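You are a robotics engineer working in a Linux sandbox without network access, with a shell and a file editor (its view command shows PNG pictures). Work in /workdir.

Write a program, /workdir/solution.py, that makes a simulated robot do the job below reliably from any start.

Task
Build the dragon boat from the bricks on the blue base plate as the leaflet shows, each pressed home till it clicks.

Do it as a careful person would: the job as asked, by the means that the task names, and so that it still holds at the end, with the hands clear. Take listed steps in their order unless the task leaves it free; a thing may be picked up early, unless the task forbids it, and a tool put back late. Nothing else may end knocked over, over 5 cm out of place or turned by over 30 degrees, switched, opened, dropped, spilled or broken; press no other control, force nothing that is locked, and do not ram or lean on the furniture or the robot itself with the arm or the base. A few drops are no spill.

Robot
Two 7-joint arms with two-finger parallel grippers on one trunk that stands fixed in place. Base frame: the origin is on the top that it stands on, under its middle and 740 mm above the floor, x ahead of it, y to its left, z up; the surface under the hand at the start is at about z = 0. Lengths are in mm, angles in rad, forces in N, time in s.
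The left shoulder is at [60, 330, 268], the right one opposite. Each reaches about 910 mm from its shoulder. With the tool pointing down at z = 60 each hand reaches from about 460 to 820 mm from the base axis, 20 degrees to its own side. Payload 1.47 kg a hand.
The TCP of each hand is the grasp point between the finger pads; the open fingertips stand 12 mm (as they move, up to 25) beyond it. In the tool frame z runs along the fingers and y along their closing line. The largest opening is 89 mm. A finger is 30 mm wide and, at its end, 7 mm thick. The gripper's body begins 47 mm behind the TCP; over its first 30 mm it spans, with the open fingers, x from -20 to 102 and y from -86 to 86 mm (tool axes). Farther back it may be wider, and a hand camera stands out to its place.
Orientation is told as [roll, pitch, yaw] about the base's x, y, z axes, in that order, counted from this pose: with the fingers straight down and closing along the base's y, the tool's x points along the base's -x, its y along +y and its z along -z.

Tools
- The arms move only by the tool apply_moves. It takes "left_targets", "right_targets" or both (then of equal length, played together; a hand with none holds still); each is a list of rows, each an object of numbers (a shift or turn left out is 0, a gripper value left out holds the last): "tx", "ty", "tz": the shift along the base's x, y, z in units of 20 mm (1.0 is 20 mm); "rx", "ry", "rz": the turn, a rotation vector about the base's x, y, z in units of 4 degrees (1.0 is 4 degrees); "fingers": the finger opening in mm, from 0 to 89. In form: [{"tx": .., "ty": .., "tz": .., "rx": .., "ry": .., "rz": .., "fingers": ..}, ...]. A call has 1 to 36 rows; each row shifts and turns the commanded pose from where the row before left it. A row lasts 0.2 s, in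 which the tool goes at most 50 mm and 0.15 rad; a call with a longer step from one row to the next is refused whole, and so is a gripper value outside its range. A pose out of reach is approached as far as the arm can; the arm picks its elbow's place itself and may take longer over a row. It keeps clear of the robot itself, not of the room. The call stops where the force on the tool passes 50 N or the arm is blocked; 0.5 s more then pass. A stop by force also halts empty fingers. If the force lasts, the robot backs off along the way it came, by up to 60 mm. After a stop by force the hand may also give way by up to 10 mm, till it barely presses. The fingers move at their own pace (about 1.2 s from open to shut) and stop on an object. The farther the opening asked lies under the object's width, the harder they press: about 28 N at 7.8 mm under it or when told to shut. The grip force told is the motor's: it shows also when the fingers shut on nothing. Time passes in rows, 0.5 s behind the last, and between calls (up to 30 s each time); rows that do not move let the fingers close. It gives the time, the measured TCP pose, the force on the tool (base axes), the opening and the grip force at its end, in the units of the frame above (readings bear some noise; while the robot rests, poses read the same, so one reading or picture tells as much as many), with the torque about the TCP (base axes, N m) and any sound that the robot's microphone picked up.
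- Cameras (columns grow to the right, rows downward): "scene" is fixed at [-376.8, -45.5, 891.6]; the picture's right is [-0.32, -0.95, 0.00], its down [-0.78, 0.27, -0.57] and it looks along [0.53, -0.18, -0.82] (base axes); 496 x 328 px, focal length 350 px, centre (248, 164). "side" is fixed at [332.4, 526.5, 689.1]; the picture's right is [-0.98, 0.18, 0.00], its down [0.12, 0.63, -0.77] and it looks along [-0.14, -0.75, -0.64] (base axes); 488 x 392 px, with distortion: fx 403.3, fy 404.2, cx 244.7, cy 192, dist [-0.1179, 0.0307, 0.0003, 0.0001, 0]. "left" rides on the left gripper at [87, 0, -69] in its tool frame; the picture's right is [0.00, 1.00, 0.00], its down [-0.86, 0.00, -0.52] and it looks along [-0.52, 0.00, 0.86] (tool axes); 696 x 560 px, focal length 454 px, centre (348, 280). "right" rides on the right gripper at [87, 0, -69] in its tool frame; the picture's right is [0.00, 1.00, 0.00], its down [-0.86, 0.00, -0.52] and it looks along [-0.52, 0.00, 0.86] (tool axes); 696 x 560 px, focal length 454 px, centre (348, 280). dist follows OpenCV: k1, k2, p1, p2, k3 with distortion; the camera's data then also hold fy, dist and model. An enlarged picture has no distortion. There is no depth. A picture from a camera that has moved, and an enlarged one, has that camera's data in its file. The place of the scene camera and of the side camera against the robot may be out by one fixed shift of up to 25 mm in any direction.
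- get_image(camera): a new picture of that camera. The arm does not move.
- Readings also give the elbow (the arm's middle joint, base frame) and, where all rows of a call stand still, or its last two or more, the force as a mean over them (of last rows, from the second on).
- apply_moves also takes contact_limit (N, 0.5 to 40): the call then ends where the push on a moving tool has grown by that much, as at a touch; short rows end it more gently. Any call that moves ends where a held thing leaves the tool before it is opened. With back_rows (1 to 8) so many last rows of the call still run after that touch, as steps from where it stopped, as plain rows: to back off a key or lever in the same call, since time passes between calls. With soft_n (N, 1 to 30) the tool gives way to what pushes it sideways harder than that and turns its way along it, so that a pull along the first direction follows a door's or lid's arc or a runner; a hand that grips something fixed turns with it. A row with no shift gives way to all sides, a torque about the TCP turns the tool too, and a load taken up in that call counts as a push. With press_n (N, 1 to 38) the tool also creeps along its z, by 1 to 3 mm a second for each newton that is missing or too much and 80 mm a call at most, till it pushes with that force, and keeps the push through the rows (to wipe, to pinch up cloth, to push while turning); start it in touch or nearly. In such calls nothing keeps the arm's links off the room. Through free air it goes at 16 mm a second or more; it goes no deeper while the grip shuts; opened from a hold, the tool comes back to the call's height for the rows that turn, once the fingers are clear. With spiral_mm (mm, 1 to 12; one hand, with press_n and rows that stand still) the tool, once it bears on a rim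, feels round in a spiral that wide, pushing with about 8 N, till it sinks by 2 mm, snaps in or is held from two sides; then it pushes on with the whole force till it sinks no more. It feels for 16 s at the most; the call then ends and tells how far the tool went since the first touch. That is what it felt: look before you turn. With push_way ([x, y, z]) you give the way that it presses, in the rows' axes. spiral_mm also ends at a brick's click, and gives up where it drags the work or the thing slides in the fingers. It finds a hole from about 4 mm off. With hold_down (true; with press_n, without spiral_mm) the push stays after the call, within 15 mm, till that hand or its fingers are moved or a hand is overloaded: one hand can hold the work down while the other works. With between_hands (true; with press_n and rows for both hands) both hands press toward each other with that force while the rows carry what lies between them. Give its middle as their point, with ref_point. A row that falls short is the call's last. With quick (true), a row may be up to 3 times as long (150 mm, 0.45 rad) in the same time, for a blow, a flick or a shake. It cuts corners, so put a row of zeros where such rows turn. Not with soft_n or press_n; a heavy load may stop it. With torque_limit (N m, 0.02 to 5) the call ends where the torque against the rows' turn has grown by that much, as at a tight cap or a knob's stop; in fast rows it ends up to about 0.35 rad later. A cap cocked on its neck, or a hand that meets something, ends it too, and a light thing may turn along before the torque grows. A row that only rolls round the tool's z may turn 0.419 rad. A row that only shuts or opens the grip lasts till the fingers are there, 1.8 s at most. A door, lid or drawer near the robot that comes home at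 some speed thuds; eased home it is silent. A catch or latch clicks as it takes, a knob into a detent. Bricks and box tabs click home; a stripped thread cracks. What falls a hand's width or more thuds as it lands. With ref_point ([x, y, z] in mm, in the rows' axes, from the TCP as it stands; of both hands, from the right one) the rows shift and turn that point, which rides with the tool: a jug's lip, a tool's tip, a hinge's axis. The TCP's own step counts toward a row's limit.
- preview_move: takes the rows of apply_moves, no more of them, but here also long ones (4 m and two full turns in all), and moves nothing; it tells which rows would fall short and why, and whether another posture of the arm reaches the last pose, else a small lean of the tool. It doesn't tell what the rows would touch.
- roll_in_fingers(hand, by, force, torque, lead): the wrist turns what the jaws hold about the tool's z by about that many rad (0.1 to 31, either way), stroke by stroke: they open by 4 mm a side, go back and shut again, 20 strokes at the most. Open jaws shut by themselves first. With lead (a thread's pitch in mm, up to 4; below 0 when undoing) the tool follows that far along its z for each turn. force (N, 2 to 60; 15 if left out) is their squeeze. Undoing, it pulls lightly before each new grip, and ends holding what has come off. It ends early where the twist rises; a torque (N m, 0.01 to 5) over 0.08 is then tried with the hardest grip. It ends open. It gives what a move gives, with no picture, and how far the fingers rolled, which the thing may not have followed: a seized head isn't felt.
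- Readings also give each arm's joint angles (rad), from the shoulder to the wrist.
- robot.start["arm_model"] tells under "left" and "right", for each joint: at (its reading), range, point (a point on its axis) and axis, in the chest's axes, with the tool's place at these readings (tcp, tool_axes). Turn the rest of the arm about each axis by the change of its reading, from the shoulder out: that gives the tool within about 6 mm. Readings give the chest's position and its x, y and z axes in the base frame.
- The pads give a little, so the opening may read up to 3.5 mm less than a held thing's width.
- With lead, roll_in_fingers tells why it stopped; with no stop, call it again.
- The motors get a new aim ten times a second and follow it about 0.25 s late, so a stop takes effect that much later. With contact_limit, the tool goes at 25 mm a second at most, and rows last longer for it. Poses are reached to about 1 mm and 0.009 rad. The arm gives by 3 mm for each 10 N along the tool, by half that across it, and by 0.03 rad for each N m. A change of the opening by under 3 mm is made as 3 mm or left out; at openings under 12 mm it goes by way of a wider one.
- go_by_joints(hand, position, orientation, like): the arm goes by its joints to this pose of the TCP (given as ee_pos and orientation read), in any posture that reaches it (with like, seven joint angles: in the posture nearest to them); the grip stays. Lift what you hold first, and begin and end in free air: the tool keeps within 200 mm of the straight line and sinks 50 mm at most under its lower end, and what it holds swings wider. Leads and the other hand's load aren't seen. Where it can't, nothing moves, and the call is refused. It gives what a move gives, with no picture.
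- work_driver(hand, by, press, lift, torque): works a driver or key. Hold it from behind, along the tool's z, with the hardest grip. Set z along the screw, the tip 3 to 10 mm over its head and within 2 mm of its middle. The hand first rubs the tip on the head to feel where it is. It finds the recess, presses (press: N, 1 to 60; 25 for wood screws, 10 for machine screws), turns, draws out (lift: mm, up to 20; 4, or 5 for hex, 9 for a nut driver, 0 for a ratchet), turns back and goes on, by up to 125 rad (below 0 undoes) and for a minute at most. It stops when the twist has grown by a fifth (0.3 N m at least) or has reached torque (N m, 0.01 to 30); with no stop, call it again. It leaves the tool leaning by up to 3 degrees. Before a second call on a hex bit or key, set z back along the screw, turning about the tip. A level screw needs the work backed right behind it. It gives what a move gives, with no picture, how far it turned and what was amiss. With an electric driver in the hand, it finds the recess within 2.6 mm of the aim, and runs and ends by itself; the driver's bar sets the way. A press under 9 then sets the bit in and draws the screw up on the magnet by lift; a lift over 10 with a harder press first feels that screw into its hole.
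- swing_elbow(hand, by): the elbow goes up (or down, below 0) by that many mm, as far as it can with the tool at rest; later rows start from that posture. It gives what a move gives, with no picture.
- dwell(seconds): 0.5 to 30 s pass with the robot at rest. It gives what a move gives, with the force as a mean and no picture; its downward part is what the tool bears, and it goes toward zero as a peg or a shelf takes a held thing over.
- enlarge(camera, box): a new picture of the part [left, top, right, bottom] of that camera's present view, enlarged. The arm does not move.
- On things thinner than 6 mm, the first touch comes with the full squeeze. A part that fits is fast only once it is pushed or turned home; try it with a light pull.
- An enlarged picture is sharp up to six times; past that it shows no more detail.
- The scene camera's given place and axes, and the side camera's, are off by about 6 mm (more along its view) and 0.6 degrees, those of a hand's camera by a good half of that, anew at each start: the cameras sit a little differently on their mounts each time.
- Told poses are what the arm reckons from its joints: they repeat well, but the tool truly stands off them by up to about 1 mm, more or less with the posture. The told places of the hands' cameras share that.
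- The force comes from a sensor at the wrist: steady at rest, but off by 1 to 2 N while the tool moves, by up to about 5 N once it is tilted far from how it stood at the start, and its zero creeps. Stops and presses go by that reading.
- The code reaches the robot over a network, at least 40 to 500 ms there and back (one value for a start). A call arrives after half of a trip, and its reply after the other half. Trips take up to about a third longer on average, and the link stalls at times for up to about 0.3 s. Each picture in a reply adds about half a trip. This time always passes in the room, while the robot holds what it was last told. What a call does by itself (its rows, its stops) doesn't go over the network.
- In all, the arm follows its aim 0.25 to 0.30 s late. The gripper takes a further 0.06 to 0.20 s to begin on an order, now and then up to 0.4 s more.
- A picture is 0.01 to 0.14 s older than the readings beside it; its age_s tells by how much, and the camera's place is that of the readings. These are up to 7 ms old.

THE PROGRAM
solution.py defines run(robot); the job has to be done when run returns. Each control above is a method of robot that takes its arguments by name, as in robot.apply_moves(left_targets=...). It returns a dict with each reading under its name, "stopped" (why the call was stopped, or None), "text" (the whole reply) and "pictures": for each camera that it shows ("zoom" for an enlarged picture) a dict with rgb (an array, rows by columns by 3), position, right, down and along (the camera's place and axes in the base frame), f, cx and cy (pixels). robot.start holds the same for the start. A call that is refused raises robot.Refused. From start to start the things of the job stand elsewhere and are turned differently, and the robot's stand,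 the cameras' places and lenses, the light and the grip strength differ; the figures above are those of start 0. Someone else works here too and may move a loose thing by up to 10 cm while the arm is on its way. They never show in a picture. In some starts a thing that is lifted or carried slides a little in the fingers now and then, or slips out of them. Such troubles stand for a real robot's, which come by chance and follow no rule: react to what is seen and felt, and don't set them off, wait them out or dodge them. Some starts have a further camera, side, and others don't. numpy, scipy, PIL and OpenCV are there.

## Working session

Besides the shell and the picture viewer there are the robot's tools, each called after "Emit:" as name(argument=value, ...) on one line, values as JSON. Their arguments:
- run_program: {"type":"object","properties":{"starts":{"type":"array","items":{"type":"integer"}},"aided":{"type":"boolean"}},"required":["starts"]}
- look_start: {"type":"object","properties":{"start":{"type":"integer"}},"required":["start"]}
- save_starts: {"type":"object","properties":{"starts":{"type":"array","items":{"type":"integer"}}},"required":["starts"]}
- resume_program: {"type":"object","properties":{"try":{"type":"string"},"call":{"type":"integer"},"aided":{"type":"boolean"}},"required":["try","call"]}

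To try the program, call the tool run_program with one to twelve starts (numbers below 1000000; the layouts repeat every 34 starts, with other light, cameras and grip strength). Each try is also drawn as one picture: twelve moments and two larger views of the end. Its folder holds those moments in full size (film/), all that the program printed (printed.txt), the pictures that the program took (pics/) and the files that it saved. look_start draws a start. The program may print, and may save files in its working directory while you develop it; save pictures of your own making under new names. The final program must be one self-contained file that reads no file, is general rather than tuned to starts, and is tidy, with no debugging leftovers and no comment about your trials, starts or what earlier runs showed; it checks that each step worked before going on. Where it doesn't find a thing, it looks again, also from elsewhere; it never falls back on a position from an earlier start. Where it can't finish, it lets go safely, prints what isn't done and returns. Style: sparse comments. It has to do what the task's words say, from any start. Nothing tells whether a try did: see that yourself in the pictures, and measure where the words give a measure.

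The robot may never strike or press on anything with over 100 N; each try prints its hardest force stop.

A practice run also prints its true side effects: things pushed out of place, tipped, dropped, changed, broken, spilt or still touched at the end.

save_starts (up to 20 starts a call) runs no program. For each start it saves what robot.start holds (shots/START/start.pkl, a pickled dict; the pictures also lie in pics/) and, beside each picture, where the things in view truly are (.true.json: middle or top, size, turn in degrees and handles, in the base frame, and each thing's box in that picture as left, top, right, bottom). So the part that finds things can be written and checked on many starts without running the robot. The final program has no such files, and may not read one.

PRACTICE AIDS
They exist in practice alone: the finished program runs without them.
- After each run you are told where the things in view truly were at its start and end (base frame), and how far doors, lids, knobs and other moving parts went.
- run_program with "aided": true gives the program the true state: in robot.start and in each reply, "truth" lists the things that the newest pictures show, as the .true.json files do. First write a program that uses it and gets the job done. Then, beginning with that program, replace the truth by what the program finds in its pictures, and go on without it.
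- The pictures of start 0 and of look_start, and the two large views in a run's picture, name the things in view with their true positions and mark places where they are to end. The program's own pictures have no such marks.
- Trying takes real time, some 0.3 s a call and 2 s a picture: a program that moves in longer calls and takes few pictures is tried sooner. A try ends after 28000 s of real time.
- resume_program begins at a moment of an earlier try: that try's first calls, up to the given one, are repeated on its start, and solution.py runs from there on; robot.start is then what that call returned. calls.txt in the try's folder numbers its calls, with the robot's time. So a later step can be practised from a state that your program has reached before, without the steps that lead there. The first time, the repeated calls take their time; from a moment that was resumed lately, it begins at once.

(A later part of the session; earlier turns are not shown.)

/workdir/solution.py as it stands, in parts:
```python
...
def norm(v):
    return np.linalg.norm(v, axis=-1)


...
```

Emit:
run_program(starts=[233,234,235,236,237,238,239,240,241,242,243,244])

```text
start 233: the program ran to its end; ended at 1089 s after 828 calls; force stops 0; side effects: none; picture: runs/054_start233/film.png
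truly, at the start (base frame, mm): blue base plate middle [238.0, 37.0, 5.0], turned 0.0 degrees; red two-by-four brick middle [245.0, 342.0, 12.0], turned 61.0 degrees; red two-by-four brick middle [327.0, 202.0, 12.0], turned 12.0 degrees; red two-by-three brick middle [333.0, -130.0, 12.0], turned -81.0 degrees; red two-by-three brick middle [281.0, 414.0, 12.0], turned -180.0 degrees; yellow round brick middle [213.0, -256.0, 12.0], turned -94.0 degrees; brown one-by-six brick middle [196.0, -387.0, 12.0], turned 104.0 degrees; brown one-by-six brick middle [197.0, 517.0, 12.0], turned -82.0 degrees; green two-by-two sloped brick middle [261.0, -62.0, 12.0], turned 117.0 degrees; green two-by-two brick middle [440.0, -221.0, 12.0], turned -80.0 degrees; green two-by-three brick middle [290.0, -287.0, 12.0], turned 157.0 degrees; orange two-by-two sloped brick middle [198.0, -70.0, 12.0], turned -52.0 degrees; white round brick middle [106.0, 58.0, 12.0], turned 149.0 degrees; white round brick middle [272.0, 465.0, 12.0], turned 71.0 degrees; leaflet middle [543.0, 71.0, 133.0], turned -84.0 degrees
truly, at the end (base frame, mm): blue base plate middle [233.0, 36.0, 5.0], turned 0.0 degrees; red two-by-four brick middle [201.0, 36.0, 18.0], turned 0.0 degrees; red two-by-four brick middle [265.0, 36.0, 18.0], turned -180.0 degrees; red two-by-three brick middle [305.0, 36.0, 37.0], turned 180.0 degrees; red two-by-three brick middle [177.0, 36.0, 37.0], turned 0.0 degrees; yellow round brick middle [233.0, 36.0, 37.0], turned 90.0 degrees; brown one-by-six brick middle [209.0, 36.0, 37.0], turned 90.0 degrees; brown one-by-six brick middle [273.0, 36.0, 37.0], turned 90.0 degrees; green two-by-two sloped brick middle [313.0, 36.0, 56.0], turned 180.0 degrees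; green two-by-two brick middle [169.0, 36.0, 56.0], turned -180.0 degrees; green two-by-three brick middle [161.0, 36.0, 76.0], turned 180.0 degrees; orange two-by-two sloped brick middle [185.0, 36.0, 95.0], turned 0.0 degrees; white round brick middle [161.0, 28.0, 95.0], turned 176.0 degrees; white round brick middle [161.0, 44.0, 95.0], turned -13.0 degrees
After 11 bricks: the brick slipped out of the fingers.
After 11 bricks: the brick slipped out of the fingers.
The dragon boat is built: all bricks have clicked home.

start 234: the program ran to its end; ended at 1002 s after 805 calls; force stops 0; side effects: none; picture: runs/054_start234/film.png
truly, at the start (base frame, mm): blue base plate middle [423.0, 188.0, 5.0], turned 127.0 degrees; red two-by-four brick middle [818.0, 373.0, 12.0], turned -160.0 degrees; red two-by-four brick middle [517.0, 403.0, 12.0], turned -40.0 degrees; red two-by-three brick middle [328.0, 30.0, 12.0], turned -102.0 degrees; red two-by-three brick middle [321.0, 349.0, 12.0], turned -16.0 degrees; yellow round brick middle [236.0, -42.0, 12.0], turned -110.0 degrees; brown one-by-six brick middle [35.0, 153.0, 12.0], turned 61.0 degrees; brown one-by-six brick middle [283.0, 90.0, 12.0], turned 17.0 degrees; green two-by-two sloped brick middle [105.0, -13.0, 12.0], turned 144.0 degrees; green two-by-two brick middle [154.0, -72.0, 12.0], turned -162.0 degrees; green two-by-three brick middle [-39.0, -96.0, 12.0], turned -95.0 degrees; orange two-by-two sloped brick middle [192.0, 180.0, 12.0], turned 95.0 degrees; white round brick middle [593.0, 392.0, 12.0], turned -101.0 degrees; white round brick middle [548.0, 230.0, 12.0], turned 0.0 degrees; leaflet middle [638.0, 82.0, 133.0], turned -132.0 degrees
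truly, at the end (base frame, mm): blue base plate middle [420.0, 186.0, 5.0], turned 128.0 degrees; red two-by-four brick middle [440.0, 161.0, 18.0], turned 128.0 degrees; red two-by-four brick middle [401.0, 211.0, 18.0], turned -52.0 degrees; red two-by-three brick middle [376.0, 243.0, 37.0], turned -52.0 degrees; red two-by-three brick middle [455.0, 141.0, 37.0], turned 128.0 degrees; yellow round brick middle [420.0, 186.0, 37.0], turned -142.0 degrees; brown one-by-six brick middle [435.0, 167.0, 37.0], turned 38.0 degrees; brown one-by-six brick middle [396.0, 218.0, 37.0], turned 38.0 degrees; green two-by-two sloped brick middle [371.0, 249.0, 56.0], turned -52.0 degrees; green two-by-two brick middle [460.0, 135.0, 57.0], turned 128.0 degrees; green two-by-three brick middle [464.0, 129.0, 76.0], turned 128.0 degrees; orange two-by-two sloped brick middle [450.0, 147.0, 95.0], turned 127.0 degrees; white round brick middle [458.0, 123.0, 95.0], turned 32.0 degrees; white round brick middle [471.0, 133.0, 95.0], turned 147.0 degrees
The dragon boat is built: all bricks have clicked home.

start 235: the program ran to its end; ended at 1037 s after 747 calls; force stops 0; side effects: none; picture: runs/054_start235/film.png
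truly, at the start (base frame, mm): blue base plate middle [324.0, -184.0, 5.0], turned -43.0 degrees; red two-by-four brick middle [219.0, -254.0, 12.0], turned -110.0 degrees; red two-by-four brick middle [208.0, 0.0, 12.0], turned -105.0 degrees; red two-by-three brick middle [582.0, -556.0, 12.0], turned 102.0 degrees; red two-by-three brick middle [464.0, -182.0, 12.0], turned 93.0 degrees; yellow round brick middle [269.0, -334.0, 12.0], turned -77.0 degrees; brown one-by-six brick middle [490.0, -341.0, 12.0], turned -3.0 degrees; brown one-by-six brick middle [38.0, -171.0, 12.0], turned -14.0 degrees; green two-by-two sloped brick middle [676.0, -414.0, 12.0], turned 179.0 degrees; green two-by-two brick middle [407.0, -475.0, 12.0], turned 139.0 degrees; green two-by-three brick middle [499.0, -454.0, 12.0], turned 22.0 degrees; orange two-by-two sloped brick middle [453.0, -264.0, 12.0], turned 103.0 degrees; white round brick middle [332.0, -83.0, 12.0], turned -72.0 degrees; white round brick middle [127.0, -221.0, 12.0], turned 89.0 degrees; leaflet middle [514.0, -5.0, 133.0], turned -48.0 degrees
truly, at the end (base frame, mm): blue base plate middle [318.0, -186.0, 5.0], turned -43.0 degrees; red two-by-four brick middle [295.0, -164.0, 18.0], turned 137.0 degrees; red two-by-four brick middle [342.0, -208.0, 18.0], turned -43.0 degrees; red two-by-three brick middle [371.0, -235.0, 37.0], turned -43.0 degrees; red two-by-three brick middle [278.0, -147.0, 37.0], turned -43.0 degrees; yellow round brick middle [319.0, -186.0, 37.0], turned -133.0 degrees; brown one-by-six brick middle [348.0, -213.0, 37.0], turned -133.0 degrees; brown one-by-six brick middle [301.0, -169.0, 37.0], turned -133.0 degrees; green two-by-two sloped brick middle [377.0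, -241.0, 57.0], turned 137.0 degrees; green two-by-two brick middle [272.0, -142.0, 57.0], turned -133.0 degrees; green two-by-three brick middle [266.0, -136.0, 76.0], turned -43.0 degrees; orange two-by-two sloped brick middle [284.0, -153.0, 95.0], turned -43.0 degrees; white round brick middle [272.0, -130.0, 95.0], turned 57.0 degrees; white round brick middle [261.0, -142.0, 95.0], turned 67.0 degrees
After 0 bricks: the robot refused a move: it found no way there; nothing moved.
The dragon boat is built: all bricks have clicked home.

start 236: the program ran to its end; ended at 1177 s after 826 calls; force stops 0; side effects: none; picture: runs/054_start236/film.png
truly, at the start (base frame, mm): blue base plate middle [307.0, 289.0, 5.0], turned -122.0 degrees; red two-by-four brick middle [449.0, 248.0, 12.0], turned -55.0 degrees; red two-by-four brick middle [633.0, 484.0, 12.0], turned -19.0 degrees; red two-by-three brick middle [256.0, 71.0, 12.0], turned -57.0 degrees; red two-by-three brick middle [415.0, 436.0, 12.0], turned 32.0 degrees; yellow round brick middle [418.0, 143.0, 12.0], turned 0.0 degrees; brown one-by-six brick middle [83.0, 74.0, 12.0], turned -20.0 degrees; brown one-by-six brick middle [608.0, 244.0, 12.0], turned -133.0 degrees; green two-by-two sloped brick middle [130.0, 127.0, 12.0], turned 151.0 degrees; green two-by-two brick middle [215.0, 157.0, 12.0], turned -52.0 degrees; green two-by-three brick middle [197.0, -26.0, 12.0], turned -160.0 degrees; orange two-by-two sloped brick middle [351.0, 22.0, 12.0], turned -81.0 degrees; white round brick middle [466.0, 118.0, 12.0], turned -143.0 degrees; white round brick middle [555.0, 293.0, 12.0], turned -53.0 degrees; leaflet middle [584.0, 0.0, 133.0], turned -137.0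 degrees
truly, at the end (base frame, mm): blue base plate middle [302.0, 282.0, 5.0], turned -122.0 degrees; red two-by-four brick middle [319.0, 309.0, 18.0], turned -122.0 degrees; red two-by-four brick middle [285.0, 255.0, 18.0], turned -122.0 degrees; red two-by-three brick middle [272.0, 235.0, 37.0], turned 58.0 degrees; red two-by-three brick middle [341.0, 343.0, 37.0], turned -122.0 degrees; yellow round brick middle [302.0, 282.0, 37.0], turned 58.0 degrees; brown one-by-six brick middle [289.0, 262.0, 37.0], turned -32.0 degrees; brown one-by-six brick middle [324.0, 316.0, 37.0], turned 148.0 degrees; green two-by-two sloped brick middle [345.0, 350.0, 56.0], turned -122.0 degrees; green two-by-two brick middle [268.0, 228.0, 57.0], turned 58.0 degrees; green two-by-three brick middle [264.0, 221.0, 76.0], turned -123.0 degrees; orange two-by-two sloped brick middle [276.0, 241.0, 95.0], turned 58.0 degrees; white round brick middle [257.0, 225.0, 95.0], turned -101.0 degrees; white round brick middle [270.0, 217.0, 95.0], turned -60.0 degrees
The dragon boat is built: all bricks have clicked home.

start 237: the program ran to its end; ended at 1146 s after 841 calls; force stops 0; side effects: none; picture: runs/054_start237/film.png
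truly, at the start (base frame, mm): blue base plate middle [270.0, 18.0, 5.0], turned 85.0 degrees; red two-by-four brick middle [173.0, 287.0, 12.0], turned 34.0 degrees; red two-by-four brick middle [248.0, 538.0, 12.0], turned 158.0 degrees; red two-by-three brick middle [357.0, -253.0, 12.0], turned 31.0 degrees; red two-by-three brick middle [159.0, 81.0, 12.0], turned 152.0 degrees; yellow round brick middle [21.0, -155.0, 12.0], turned -170.0 degrees; brown one-by-six brick middle [429.0, -154.0, 12.0], turned -80.0 degrees; brown one-by-six brick middle [439.0, 508.0, 12.0], turned 51.0 degrees; green two-by-two sloped brick middle [323.0, -144.0, 12.0], turned -95.0 degrees; green two-by-two brick middle [242.0, -180.0, 12.0], turned -54.0 degrees; green two-by-three brick middle [280.0, -276.0, 12.0], turned -104.0 degrees; orange two-by-two sloped brick middle [275.0, -390.0, 12.0], turned -157.0 degrees; white round brick middle [205.0, 223.0, 12.0], turned -38.0 degrees; white round brick middle [244.0, 433.0, 12.0], turned 142.0 degrees; leaflet middle [501.0, 204.0, 133.0], turned -83.0 degrees
truly, at the end (base frame, mm): blue base plate middle [263.0, 22.0, 5.0], turned 85.0 degrees; red two-by-four brick middle [266.0, 54.0, 18.0], turned -95.0 degrees; red two-by-four brick middle [260.0, -10.0, 18.0], turned -95.0 degrees; red two-by-three brick middle [256.0, -50.0, 37.0], turned 85.0 degrees; red two-by-three brick middle [268.0, 78.0, 37.0], turned 85.0 degrees; yellow round brick middle [263.0, 22.0, 37.0], turned -5.0 degrees; brown one-by-six brick middle [259.0, -18.0, 37.0], turned 175.0 degrees; brown one-by-six brick middle [265.0, 46.0, 37.0], turned 175.0 degrees; green two-by-two sloped brick middle [256.0, -58.0, 56.0], turned 85.0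 degrees; green two-by-two brick middle [269.0, 86.0, 57.0], turned 175.0 degrees; green two-by-three brick middle [269.0, 94.0, 76.0], turned 85.0 degrees; orange two-by-two sloped brick middle [267.0, 70.0, 95.0], turned -95.0 degrees; white round brick middle [261.0, 95.0, 95.0], turned 109.0 degrees; white round brick middle [277.0, 93.0, 95.0], turned -162.0 degrees
After 1 bricks: the fingers did not get the brick.
The dragon boat is built: all bricks have clicked home.

start 238: the program ran to its end; ended at 1299 s after 792 calls; force stops 0; side effects: none; picture: runs/054_start238/film.png
truly, at the start (base frame, mm): blue base plate middle [191.0, -188.0, 5.0], turned -140.0 degrees; red two-by-four brick middle [182.0, 132.0, 12.0], turned -43.0 degrees; red two-by-four brick middle [-23.0, -139.0, 12.0], turned -8.0 degrees; red two-by-three brick middle [359.0, -477.0, 12.0], turned 87.0 degrees; red two-by-three brick middle [89.0, -116.0, 12.0], turned -87.0 degrees; yellow round brick middle [323.0, -36.0, 12.0], turned -100.0 degrees; brown one-by-six brick middle [445.0, -173.0, 12.0], turned 40.0 degrees; brown one-by-six brick middle [-78.0, 83.0, 12.0], turned 128.0 degrees; green two-by-two sloped brick middle [463.0, -324.0, 12.0], turned 103.0 degrees; green two-by-two brick middle [355.0, -208.0, 12.0], turned 53.0 degrees; green two-by-three brick middle [305.0, -339.0, 12.0], turned 27.0 degrees; orange two-by-two sloped brick middle [416.0, -388.0, 12.0], turned -55.0 degrees; white round brick middle [148.0, -43.0, 12.0], turned -70.0 degrees; white round brick middle [38.0, 74.0, 12.0], turned -65.0 degrees; leaflet middle [448.0, 83.0, 133.0], turned -47.0 degrees
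truly, at the end (base frame, mm): blue base plate middle [199.0, -173.0, 5.0], turned -157.0 degrees; red two-by-four brick middle [228.0, -161.0, 18.0], turned 23.0 degrees; red two-by-four brick middle [169.0, -186.0, 18.0], turned -157.0 degrees; red two-by-three brick middle [265.0, -145.0, 37.0], turned 23.0 degrees; red two-by-three brick middle [147.0, -196.0, 37.0], turned 23.0 degrees; yellow round brick middle [199.0, -173.0, 37.0], turned -67.0 degrees; brown one-by-six brick middle [236.0, -158.0, 37.0], turned -67.0 degrees; brown one-by-six brick middle [177.0, -183.0, 37.0], turned 113.0 degrees; green two-by-two sloped brick middle [272.0, -142.0, 57.0], turned -157.0 degrees; green two-by-two brick middle [140.0, -199.0, 56.0], turned 113.0 degrees; green two-by-three brick middle [133.0, -202.0, 76.0], turned 24.0 degrees; orange two-by-two sloped brick middle [154.0, -192.0, 95.0], turned 24.0 degrees; white round brick middle [129.0, -195.0, 95.0], turned -76.0 degrees; white round brick middle [136.0, -209.0, 95.0], turned 120.0 degrees
After 1 bricks: the brick is not as it was seen before.
After 6 bricks: the robot refused a move: it found no way there; nothing moved.
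After 6 bricks: the brick can't be set in as it is held.
The dragon boat is built: all bricks have clicked home.

start 239: the program ran to its end; ended at 1059 s after 844 calls; force stops 0; side effects: none; picture: runs/054_start239/film.png
truly, at the start (base frame, mm): blue base plate middle [303.0, 55.0, 5.0], turned -90.0 degrees; red two-by-four brick middle [282.0, 280.0, 12.0], turned 103.0 degrees; red two-by-four brick middle [335.0, 424.0, 12.0], turned 73.0 degrees; red two-by-three brick middle [297.0, -148.0, 12.0], turned 86.0 degrees; red two-by-three brick middle [336.0, 529.0, 12.0], turned -140.0 degrees; yellow round brick middle [329.0, 190.0, 12.0], turned 140.0 degrees; brown one-by-six brick middle [206.0, 106.0, 12.0], turned -118.0 degrees; brown one-by-six brick middle [162.0, 202.0, 12.0], turned 1.0 degrees; green two-by-two sloped brick middle [110.0, -127.0, 12.0], turned 155.0 degrees; green two-by-two brick middle [483.0, -159.0, 12.0], turned -93.0 degrees; green two-by-three brick middle [190.0, -19.0, 12.0], turned 118.0 degrees; orange two-by-two sloped brick middle [208.0, -190.0, 12.0], turned 33.0 degrees; white round brick middle [277.0, 500.0, 12.0], turned -123.0 degrees; white round brick middle [355.0, 341.0, 12.0], turned 36.0 degrees; leaflet middle [571.0, 144.0, 133.0], turned -89.0 degrees
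truly, at the end (base frame, mm): blue base plate middle [298.0, 57.0, 5.0], turned -88.0 degrees; red two-by-four brick middle [299.0, 25.0, 18.0], turned 91.0 degrees; red two-by-four brick middle [297.0, 89.0, 18.0], turned -89.0 degrees; red two-by-three brick middle [296.0, 129.0, 37.0], turned -88.0 degrees; red two-by-three brick middle [300.0, 1.0, 37.0], turned -89.0 degrees; yellow round brick middle [298.0, 57.0, 37.0], turned -179.0 degrees; brown one-by-six brick middle [297.0, 97.0, 37.0], turned -179.0 degrees; brown one-by-six brick middle [299.0, 33.0, 37.0], turned 1.0 degrees; green two-by-two sloped brick middle [296.0, 137.0, 56.0], turned -89.0 degrees; green two-by-two brick middle [300.0, -7.0, 57.0], turned -89.0 degrees; green two-by-three brick middle [300.0, -15.0, 76.0], turned -88.0 degrees; orange two-by-two sloped brick middle [300.0, 8.0, 95.0], turned 91.0 degrees; white round brick middle [308.0, -15.0, 95.0], turned 179.0 degrees; white round brick middle [292.0, -16.0, 95.0], turned -26.0 degrees
After 6 bricks: the fingers did not get the brick.
The dragon boat is built: all bricks have clicked home.

start 240: the program ran to its end; ended at 1443 s after 924 calls; force stops 0; side effects: none; picture: runs/054_start240/film.png
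truly, at the start (base frame, mm): blue base plate middle [327.0, -247.0, 5.0], turned -131.0 degrees; red two-by-four brick middle [203.0, -17.0, 12.0], turned 180.0 degrees; red two-by-four brick middle [-16.0, 176.0, 12.0], turned 127.0 degrees; red two-by-three brick middle [665.0, -440.0, 12.0], turned 38.0 degrees; red two-by-three brick middle [-44.0, -171.0, 12.0], turned -53.0 degrees; yellow round brick middle [517.0, -631.0, 12.0], turned 75.0 degrees; brown one-by-six brick middle [299.0, -59.0, 12.0], turned 136.0 degrees; brown one-by-six brick middle [246.0, -134.0, 12.0], turned 17.0 degrees; green two-by-two sloped brick middle [512.0, -492.0, 12.0], turned -24.0 degrees; green two-by-two brick middle [486.0, -202.0, 12.0], turned 131.0 degrees; green two-by-three brick middle [528.0, -338.0, 12.0], turned 115.0 degrees; orange two-by-two sloped brick middle [384.0, -340.0, 12.0], turned 63.0 degrees; white round brick middle [33.0, -102.0, 12.0], turned -141.0 degrees; white round brick middle [159.0, -286.0, 12.0], turned 83.0 degrees; leaflet middle [511.0, -8.0, 133.0], turned -50.0 degrees
truly, at the end (base frame, mm): blue base plate middle [320.0, -245.0, 5.0], turned -131.0 degrees; red two-by-four brick middle [299.0, -269.0, 18.0], turned -131.0 degrees; red two-by-four brick middle [341.0, -221.0, 18.0], turned -131.0 degrees; red two-by-three brick middle [272.0, -299.0, 37.0], turned -131.0 degrees; red two-by-three brick middle [357.0, -202.0, 37.0], turned 49.0 degrees; yellow round brick middle [320.0, -244.0, 37.0], turned -41.0 degrees; brown one-by-six brick middle [294.0, -275.0, 37.0], turned -41.0 degrees; brown one-by-six brick middle [336.0, -227.0, 37.0], turned -41.0 degrees; green two-by-two sloped brick middle [267.0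, -305.0, 57.0], turned 49.0 degrees; green two-by-two brick middle [363.0, -196.0, 57.0], turned -42.0 degrees; green two-by-three brick middle [368.0, -190.0, 76.0], turned 49.0 degrees; orange two-by-two sloped brick middle [352.0, -208.0, 95.0], turned -131.0 degrees; white round brick middle [374.0, -195.0, 95.0], turned -147.0 degrees; white round brick middle [362.0, -185.0, 95.0], turned -55.0 degrees
After 3 bricks: the robot refused a move: it found no way there; nothing moved.
After 5 bricks: the fingers did not get the brick.
The dragon boat is built: all bricks have clicked home.

start 241: the program ran to its end; ended at 1059 s after 866 calls; force stops 0; side effects: none; picture: runs/054_start241/film.png
truly, at the start (base frame, mm): blue base plate middle [248.0, -290.0, 5.0], turned 179.0 degrees; red two-by-four brick middle [340.0, -124.0, 12.0], turned 153.0 degrees; red two-by-four brick middle [345.0, -61.0, 12.0], turned -5.0 degrees; red two-by-three brick middle [249.0, -430.0, 12.0], turned -28.0 degrees; red two-by-three brick middle [382.0, 195.0, 12.0], turned -137.0 degrees; yellow round brick middle [74.0, -455.0, 12.0], turned -110.0 degrees; brown one-by-six brick middle [156.0, -658.0, 12.0], turned -125.0 degrees; brown one-by-six brick middle [212.0, 181.0, 12.0], turned -13.0 degrees; green two-by-two sloped brick middle [516.0, -604.0, 12.0], turned -58.0 degrees; green two-by-two brick middle [340.0, -506.0, 12.0], turned 105.0 degrees; green two-by-three brick middle [262.0, -650.0, 12.0], turned -91.0 degrees; orange two-by-two sloped brick middle [393.0, -234.0, 12.0], turned 87.0 degrees; white round brick middle [179.0, -108.0, 12.0], turned 71.0 degrees; white round brick middle [255.0, -38.0, 12.0], turned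 -61.0 degrees; leaflet middle [558.0, -260.0, 133.0], turned -89.0 degrees
truly, at the end (base frame, mm): blue base plate middle [270.0, -303.0, 5.0], turned 162.0 degrees; red two-by-four brick middle [301.0, -313.0, 18.0], turned 162.0 degrees; red two-by-four brick middle [240.0, -293.0, 18.0], turned 162.0 degrees; red two-by-three brick middle [217.0, -286.0, 37.0], turned -18.0 degrees; red two-by-three brick middle [339.0, -326.0, 37.0], turned -18.0 degrees; yellow round brick middle [270.0, -303.0, 37.0], turned -18.0 degrees; brown one-by-six brick middle [308.0, -316.0, 37.0], turned 72.0 degrees; brown one-by-six brick middle [247.0, -296.0, 37.0], turned 72.0 degrees; green two-by-two sloped brick middle [346.0, -329.0, 56.0], turned 162.0 degrees; green two-by-two brick middle [209.0, -283.0, 57.0], turned 162.0 degrees; green two-by-three brick middle [202.0, -280.0, 76.0], turned -18.0 degrees; orange two-by-two sloped brick middle [225.0, -288.0, 95.0], turned -18.0 degrees; white round brick middle [199.0, -288.0, 95.0], turned 45.0 degrees; white round brick middle [204.0, -273.0, 95.0], turned -137.0 degrees
After 8 bricks: a brick underneath came loose.
The dragon boat is built: all bricks have clicked home.

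start 242: the program ran to its end; ended at 940 s after 767 calls; force stops 0; side effects: none; picture: runs/054_start242/film.png
truly, at the start (base frame, mm): blue base plate middle [328.0, 37.0, 5.0], turned -125.0 degrees; red two-by-four brick middle [377.0, 406.0, 12.0], turned 173.0 degrees; red two-by-four brick middle [379.0, 285.0, 12.0], turned -33.0 degrees; red two-by-three brick middle [243.0, -142.0, 12.0], turned 82.0 degrees; red two-by-three brick middle [298.0, 196.0, 12.0], turned -101.0 degrees; yellow round brick middle [69.0, 50.0, 12.0], turned 169.0 degrees; brown one-by-six brick middle [219.0, -261.0, 12.0], turned 133.0 degrees; brown one-by-six brick middle [210.0, 278.0, 12.0], turned -71.0 degrees; green two-by-two sloped brick middle [401.0, -116.0, 12.0], turned 100.0 degrees; green two-by-two brick middle [315.0, -206.0, 12.0], turned 34.0 degrees; green two-by-three brick middle [85.0, -113.0, 12.0], turned 175.0 degrees; orange two-by-two sloped brick middle [44.0, -167.0, 12.0], turned -162.0 degrees; white round brick middle [215.0, 356.0, 12.0], turned 157.0 degrees; white round brick middle [251.0, 192.0, 12.0], turned 28.0 degrees; leaflet middle [546.0, 35.0, 133.0], turned -93.0 degrees
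truly, at the end (base frame, mm): blue base plate middle [324.0, 37.0, 5.0], turned -125.0 degrees; red two-by-four brick middle [306.0, 11.0, 18.0], turned -125.0 degrees; red two-by-four brick middle [343.0, 64.0, 18.0], turned -125.0 degrees; red two-by-three brick middle [366.0, 96.0, 37.0], turned -125.0 degrees; red two-by-three brick middle [292.0, -8.0, 37.0], turned -125.0 degrees; yellow round brick middle [324.0, 37.0, 37.0], turned -125.0 degrees; brown one-by-six brick middle [347.0, 70.0, 37.0], turned 145.0 degrees; brown one-by-six brick middle [311.0, 18.0, 37.0], turned 145.0 degrees; green two-by-two sloped brick middle [370.0, 103.0, 57.0], turned -125.0 degrees; green two-by-two brick middle [288.0, -15.0, 57.0], turned 145.0 degrees; green two-by-three brick middle [283.0, -22.0, 76.0], turned -125.0 degrees; orange two-by-two sloped brick middle [297.0, -2.0, 95.0], turned 55.0 degrees; white round brick middle [290.0, -26.0, 95.0], turned 57.0 degrees; white round brick middle [276.0, -17.0, 95.0], turned -40.0 degrees
The dragon boat is built: all bricks have clicked home.

start 243: the program ran to its end; ended at 1116 s after 748 calls; force stops 0; side effects: none; picture: runs/054_start243/film.png
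truly, at the start (base frame, mm): blue base plate middle [289.0, 0.0, 5.0], turned -97.0 degrees; red two-by-four brick middle [185.0, 454.0, 12.0], turned -119.0 degrees; red two-by-four brick middle [381.0, 610.0, 12.0], turned -100.0 degrees; red two-by-three brick middle [360.0, 170.0, 12.0], turned -61.0 degrees; red two-by-three brick middle [113.0, 535.0, 12.0], turned -94.0 degrees; yellow round brick middle [57.0, -92.0, 12.0], turned -109.0 degrees; brown one-by-six brick middle [224.0, -313.0, 12.0], turned 159.0 degrees; brown one-by-six brick middle [237.0, 252.0, 12.0], turned -74.0 degrees; green two-by-two sloped brick middle [393.0, -68.0, 12.0], turned -161.0 degrees; green two-by-two brick middle [221.0, -237.0, 12.0], turned 12.0 degrees; green two-by-three brick middle [206.0, -155.0, 12.0], turned 110.0 degrees; orange two-by-two sloped brick middle [153.0, 20.0, 12.0], turned 136.0 degrees; white round brick middle [289.0, 267.0, 12.0], turned 96.0 degrees; white round brick middle [205.0, 542.0, 12.0], turned -151.0 degrees; leaflet middle [547.0, 125.0, 133.0], turned -92.0 degrees
truly, at the end (base frame, mm): blue base plate middle [286.0, 1.0, 5.0], turned -98.0 degrees; red two-by-four brick middle [290.0, 32.0, 18.0], turned 82.0 degrees; red two-by-four brick middle [281.0, -31.0, 18.0], turned 82.0 degrees; red two-by-three brick middle [275.0, -71.0, 37.0], turned -98.0 degrees; red two-by-three brick middle [294.0, 56.0, 37.0], turned 82.0 degrees; yellow round brick middle [286.0, 1.0, 37.0], turned 82.0 degrees; brown one-by-six brick middle [289.0, 24.0, 37.0], turned -8.0 degrees; brown one-by-six brick middle [280.0, -39.0, 37.0], turned -8.0 degrees; green two-by-two sloped brick middle [274.0, -78.0, 57.0], turned 82.0 degrees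; green two-by-two brick middle [295.0, 64.0, 57.0], turned 82.0 degrees; green two-by-three brick middle [296.0, 72.0, 76.0], turned -98.0 degrees; orange two-by-two sloped brick middle [293.0, 48.0, 95.0], turned -99.0 degrees; white round brick middle [304.0, 71.0, 95.0], turned -125.0 degrees; white round brick middle [288.0, 73.0, 95.0], turned -97.0 degrees
The dragon boat is built: all bricks have clicked home.

start 244: the program ran to its end; ended at 1086 s after 786 calls; force stops 0; side effects: none; picture: runs/054_start244/film.png
truly, at the start (base frame, mm): blue base plate middle [287.0, 25.0, 5.0], turned -89.0 degrees; red two-by-four brick middle [134.0, 100.0, 12.0], turned -145.0 degrees; red two-by-four brick middle [273.0, 251.0, 12.0], turned -100.0 degrees; red two-by-three brick middle [319.0, -152.0, 12.0], turned 121.0 degrees; red two-by-three brick middle [175.0, 408.0, 12.0], turned 84.0 degrees; yellow round brick middle [352.0, -251.0, 12.0], turned -23.0 degrees; brown one-by-six brick middle [153.0, -155.0, 12.0], turned -54.0 degrees; brown one-by-six brick middle [244.0, 183.0, 12.0], turned -1.0 degrees; green two-by-two sloped brick middle [325.0, -322.0, 12.0], turned 135.0 degrees; green two-by-two brick middle [226.0, -302.0, 12.0], turned 128.0 degrees; green two-by-three brick middle [232.0, -199.0, 12.0], turned -18.0 degrees; orange two-by-two sloped brick middle [177.0, -422.0, 12.0], turned -153.0 degrees; white round brick middle [334.0, 191.0, 12.0], turned -92.0 degrees; white round brick middle [199.0, 145.0, 12.0], turned -84.0 degrees; leaflet middle [537.0, -17.0, 133.0], turned -89.0 degrees
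truly, at the end (base frame, mm): blue base plate middle [286.0, 24.0, 5.0], turned -89.0 degrees; red two-by-four brick middle [286.0, 56.0, 18.0], turned -89.0 degrees; red two-by-four brick middle [287.0, -8.0, 18.0], turned -89.0 degrees; red two-by-three brick middle [286.0, 96.0, 37.0], turned 91.0 degrees; red two-by-three brick middle [287.0, -32.0, 37.0], turned 91.0 degrees; yellow round brick middle [286.0, 24.0, 37.0], turned 1.0 degrees; brown one-by-six brick middle [287.0, 0.0, 37.0], turned 1.0 degrees; brown one-by-six brick middle [286.0, 64.0, 37.0], turned 1.0 degrees; green two-by-two sloped brick middle [285.0, 104.0, 57.0], turned -89.0 degrees; green two-by-two brick middle [287.0, -40.0, 57.0], turned -179.0 degrees; green two-by-three brick middle [287.0, -48.0, 76.0], turned 91.0 degrees; orange two-by-two sloped brick middle [287.0, -25.0, 95.0], turned 91.0 degrees; white round brick middle [279.0, -49.0, 95.0], turned 57.0 degrees; white round brick middle [296.0, -49.0, 95.0], turned -56.0 degrees
After 2 bricks: the fingers did not get the brick.
The dragon boat is built: all bricks have clicked home.
```

```bash
cd /workdir && cat > chk054.py <<'E'
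import numpy as np
# plate, then: red24 a,b; red23 a,b; yellow; brown a,b; green slope; green22; green23; orange; white a,b  (x,y,z,turn)
R={
233:[(233,36,5,0),(201,36,18,0),(265,36,18,-180),(305,36,37,180),(177,36,37,0),(233,36,37,90),(209,36,37,90),(273,36,37,90),(313,36,56,180),(169,36,56,-180),(161,36,76,180),(185,36,95,0),(161,28,95,176),(161,44,95,-13)],
234:[(420,186,5,128),(440,161,18,128),(401,211,18,-52),(376,243,37,-52),(455,141,37,128),(420,186,37,-142),(435,167,37,38),(396,218,37,38),(371,249,56,-52),(460,135,57,128),(464,129,76,128),(450,147,95,127),(458,123,95,32),(471,133,95,147)],
235:[(318,-186,5,-43),(295,-164,18,137),(342,-208,18,-43),(371,-235,37,-43),(278,-147,37,-43),(319,-186,37,-133),(348,-213,37,-133),(301,-169,37,-133),(377,-241,57,137),(272,-142,57,-133),(266,-136,76,-43),(284,-153,95,-43),(272,-130,95,57),(261,-142,95,67)],
236:[(302,282,5,-122),(319,309,18,-122),(285,255,18,-122),(272,235,37,58),(341,343,37,-122),(302,282,37,58),(289,262,37,-32),(324,316,37,148),(345,350,56,-122),(268,228,57,58),(264,221,76,-123),(276,241,95,58),(257,225,95,-101),(270,217,95,-60)],
237:[(263,22,5,85),(266,54,18,-95),(260,-10,18,-95),(256,-50,37,85),(268,78,37,85),(263,22,37,-5),(259,-18,37,175),(265,46,37,175),(256,-58,56,85),(269,86,57,175),(269,94,76,85),(267,70,95,-95),(261,95,95,109),(277,93,95,-162)],
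238:[(199,-173,5,-157),(228,-161,18,23),(169,-186,18,-157),(265,-145,37,23),(147,-196,37,23),(199,-173,37,-67),(236,-158,37,-67),(177,-183,37,113),(272,-142,57,-157),(140,-199,56,113),(133,-202,76,24),(154,-192,95,24),(129,-195,95,-76),(136,-209,95,120)],
239:[(298,57,5,-88),(299,25,18,91),(297,89,18,-89),(296,129,37,-88),(300,1,37,-89),(298,57,37,-179),(297,97,37,-179),(299,33,37,1),(296,137,56,-89),(300,-7,57,-89),(300,-15,76,-88),(300,8,95,91),(308,-15,95,179),(292,-16,95,-26)],
240:[(320,-245,5,-131),(299,-269,18,-131),(341,-221,18,-131),(272,-299,37,-131),(357,-202,37,49),(320,-244,37,-41),(294,-275,37,-41),(336,-227,37,-41),(267,-305,57,49),(363,-196,57,-42),(368,-190,76,49),(352,-208,95,-131),(374,-195,95,-147),(362,-185,95,-55)],
241:[(270,-303,5,162),(301,-313,18,162),(240,-293,18,162),(217,-286,37,-18),(339,-326,37,-18),(270,-303,37,-18),(308,-316,37,72),(247,-296,37,72),(346,-329,56,162),(209,-283,57,162),(202,-280,76,-18),(225,-288,95,-18),(199,-288,95,45),(204,-273,95,-137)],
242:[(324,37,5,-125),(306,11,18,-125),(343,64,18,-125),(366,96,37,-125),(292,-8,37,-125),(324,37,37,-125),(347,70,37,145),(311,18,37,145),(370,103,57,-125),(288,-15,57,145),(283,-22,76,-125),(297,-2,95,55),(290,-26,95,57),(276,-17,95,-40)],
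243:[(286,1,5,-98),(290,32,18,82),(281,-31,18,82),(275,-71,37,-98),(294,56,37,82),(286,1,37,82),(289,24,37,-8),(280,-39,37,-8),(274,-78,57,82),(295,64,57,82),(296,72,76,-98),(293,48,95,-99),(304,71,95,-125),(288,73,95,-97)],
244:[(286,24,5,-89),(286,56,18,-89),(287,-8,18,-89),(286,96,37,91),(287,-32,37,91),(286,24,37,1),(287,0,37,1),(286,64,37,1),(285,104,57,-89),(287,-40,57,-179),(287,-48,76,91),(287,-25,95,91),(279,-49,95,57),(296,-49,95,-56)]}
want=[[(-32,0),(32,0)],[(-72,0),(56,0)],[(0,0)],[(-40,0),(24,0)],[(-80,0)],[(64,0)],[(72,0)],[(48,0)],[(72,-8),(72,8)]]
idx=[[1,2],[3,4],[5],[6,7],[8],[9],[10],[11],[12,13]]
for s,r in R.items():
    r=np.array(r,float); u=r[10,:2]-r[8,:2]; u/=np.linalg.norm(u); v=np.array([-u[1],u[0]])
    p=np.c_[(r[:,:2]-r[0,:2])@u,(r[:,:2]-r[0,:2])@v]; worst=0
    for w,i in zip(want,idx):
        worst=max(worst,max(min(np.linalg.norm(p[k]-np.array(q)) for k in i) for q in w))
    a=np.degrees(np.arctan2(u[1],u[0])); wr=lambda x:(x+180)%360-180
    print(s,'worst xy %.1f'%worst,'z',r[1:,2].astype(int).tolist(),'slopes',round(wr(r[8,3]-a)),round(wr(r[11,3]-a)))
E
python chk054.py; cmp solution.py sol_052.py && echo same
```

```text
233 worst xy 0.0 z [18, 18, 37, 37, 37, 37, 37, 56, 56, 76, 95, 95, 95] slopes 0 -180
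234 worst xy 1.2 z [18, 18, 37, 37, 37, 37, 37, 56, 57, 76, 95, 95, 95] slopes 0 179
235 worst xy 1.1 z [18, 18, 37, 37, 37, 37, 37, 57, 57, 76, 95, 95, 95] slopes 0 -180
236 worst xy 0.7 z [18, 18, 37, 37, 37, 37, 37, 56, 57, 76, 95, 95, 95] slopes 0 -180
237 worst xy 0.9 z [18, 18, 37, 37, 37, 37, 37, 56, 57, 76, 95, 95, 95] slopes 0 180
238 worst xy 1.1 z [18, 18, 37, 37, 37, 37, 37, 57, 56, 76, 95, 95, 95] slopes 0 -179
239 worst xy 1.3 z [18, 18, 37, 37, 37, 37, 37, 56, 57, 76, 95, 95, 95] slopes -1 179
240 worst xy 1.3 z [18, 18, 37, 37, 37, 37, 37, 57, 57, 76, 95, 95, 95] slopes 0 -180
241 worst xy 1.0 z [18, 18, 37, 37, 37, 37, 37, 56, 57, 76, 95, 95, 95] slopes 1 -179
242 worst xy 1.0 z [18, 18, 37, 37, 37, 37, 37, 57, 57, 76, 95, 95, 95] slopes 0 180
243 worst xy 0.9 z [18, 18, 37, 37, 37, 37, 37, 57, 57, 76, 95, 95, 95] slopes 0 179
244 worst xy 1.5 z [18, 18, 37, 37, 37, 37, 37, 57, 57, 76, 95, 95, 95] slopes 0 -180
same
```

View /workdir/runs/054_start241/film.png

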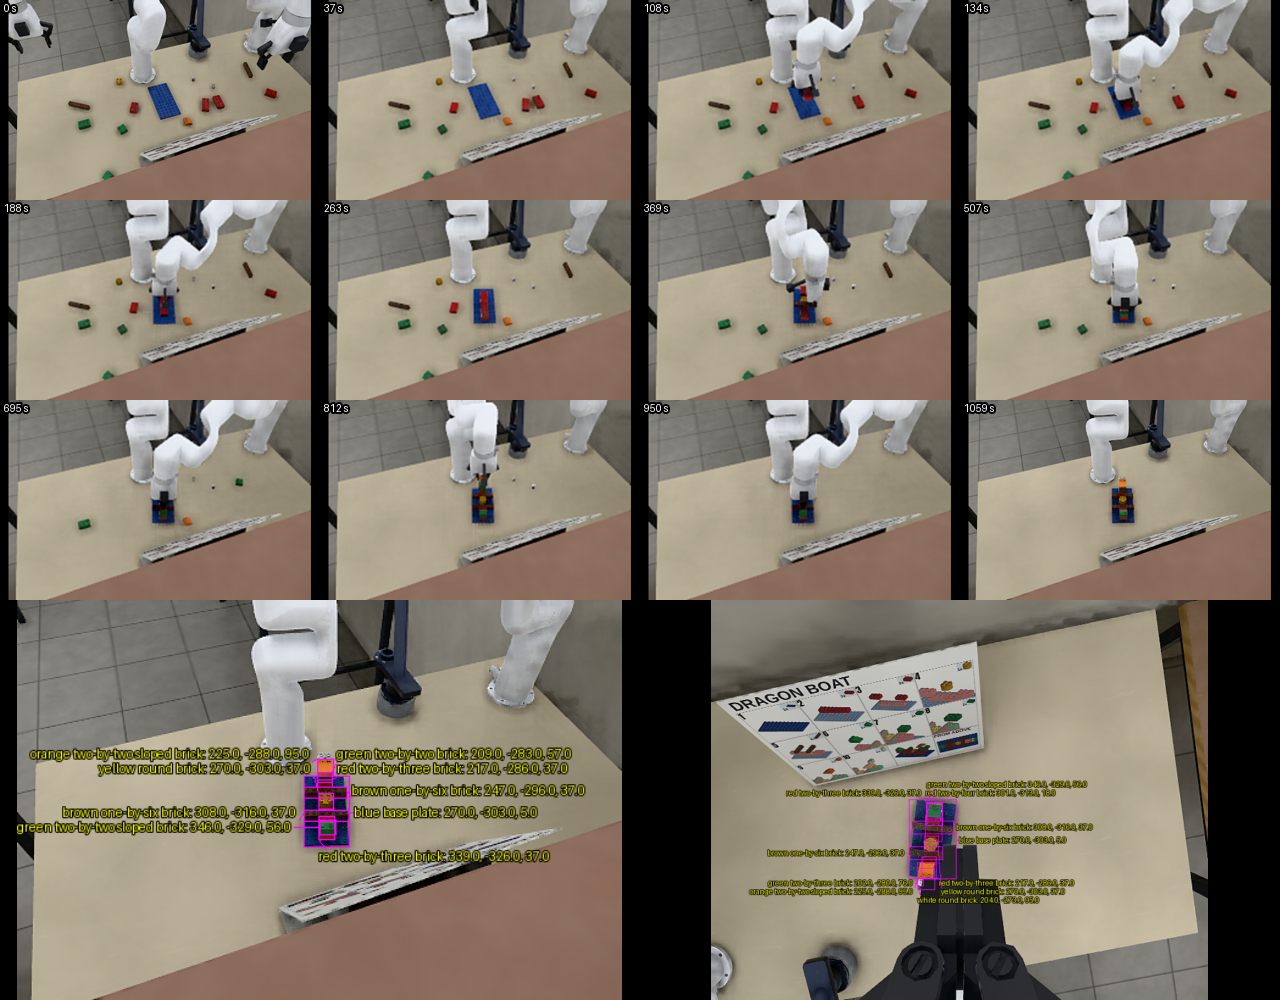

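View /workdir/runs/054_start233/film.png

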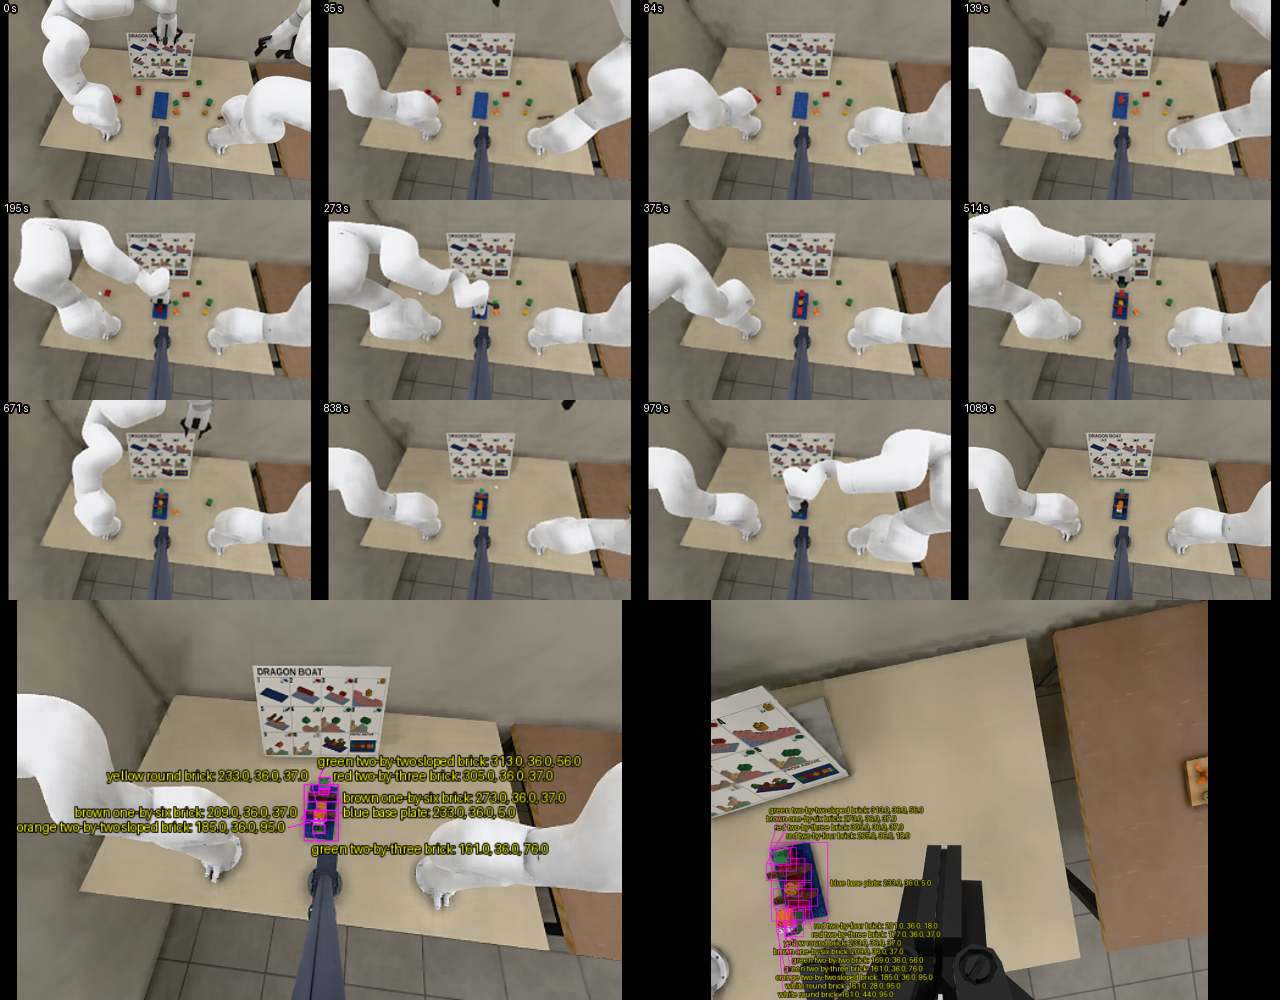

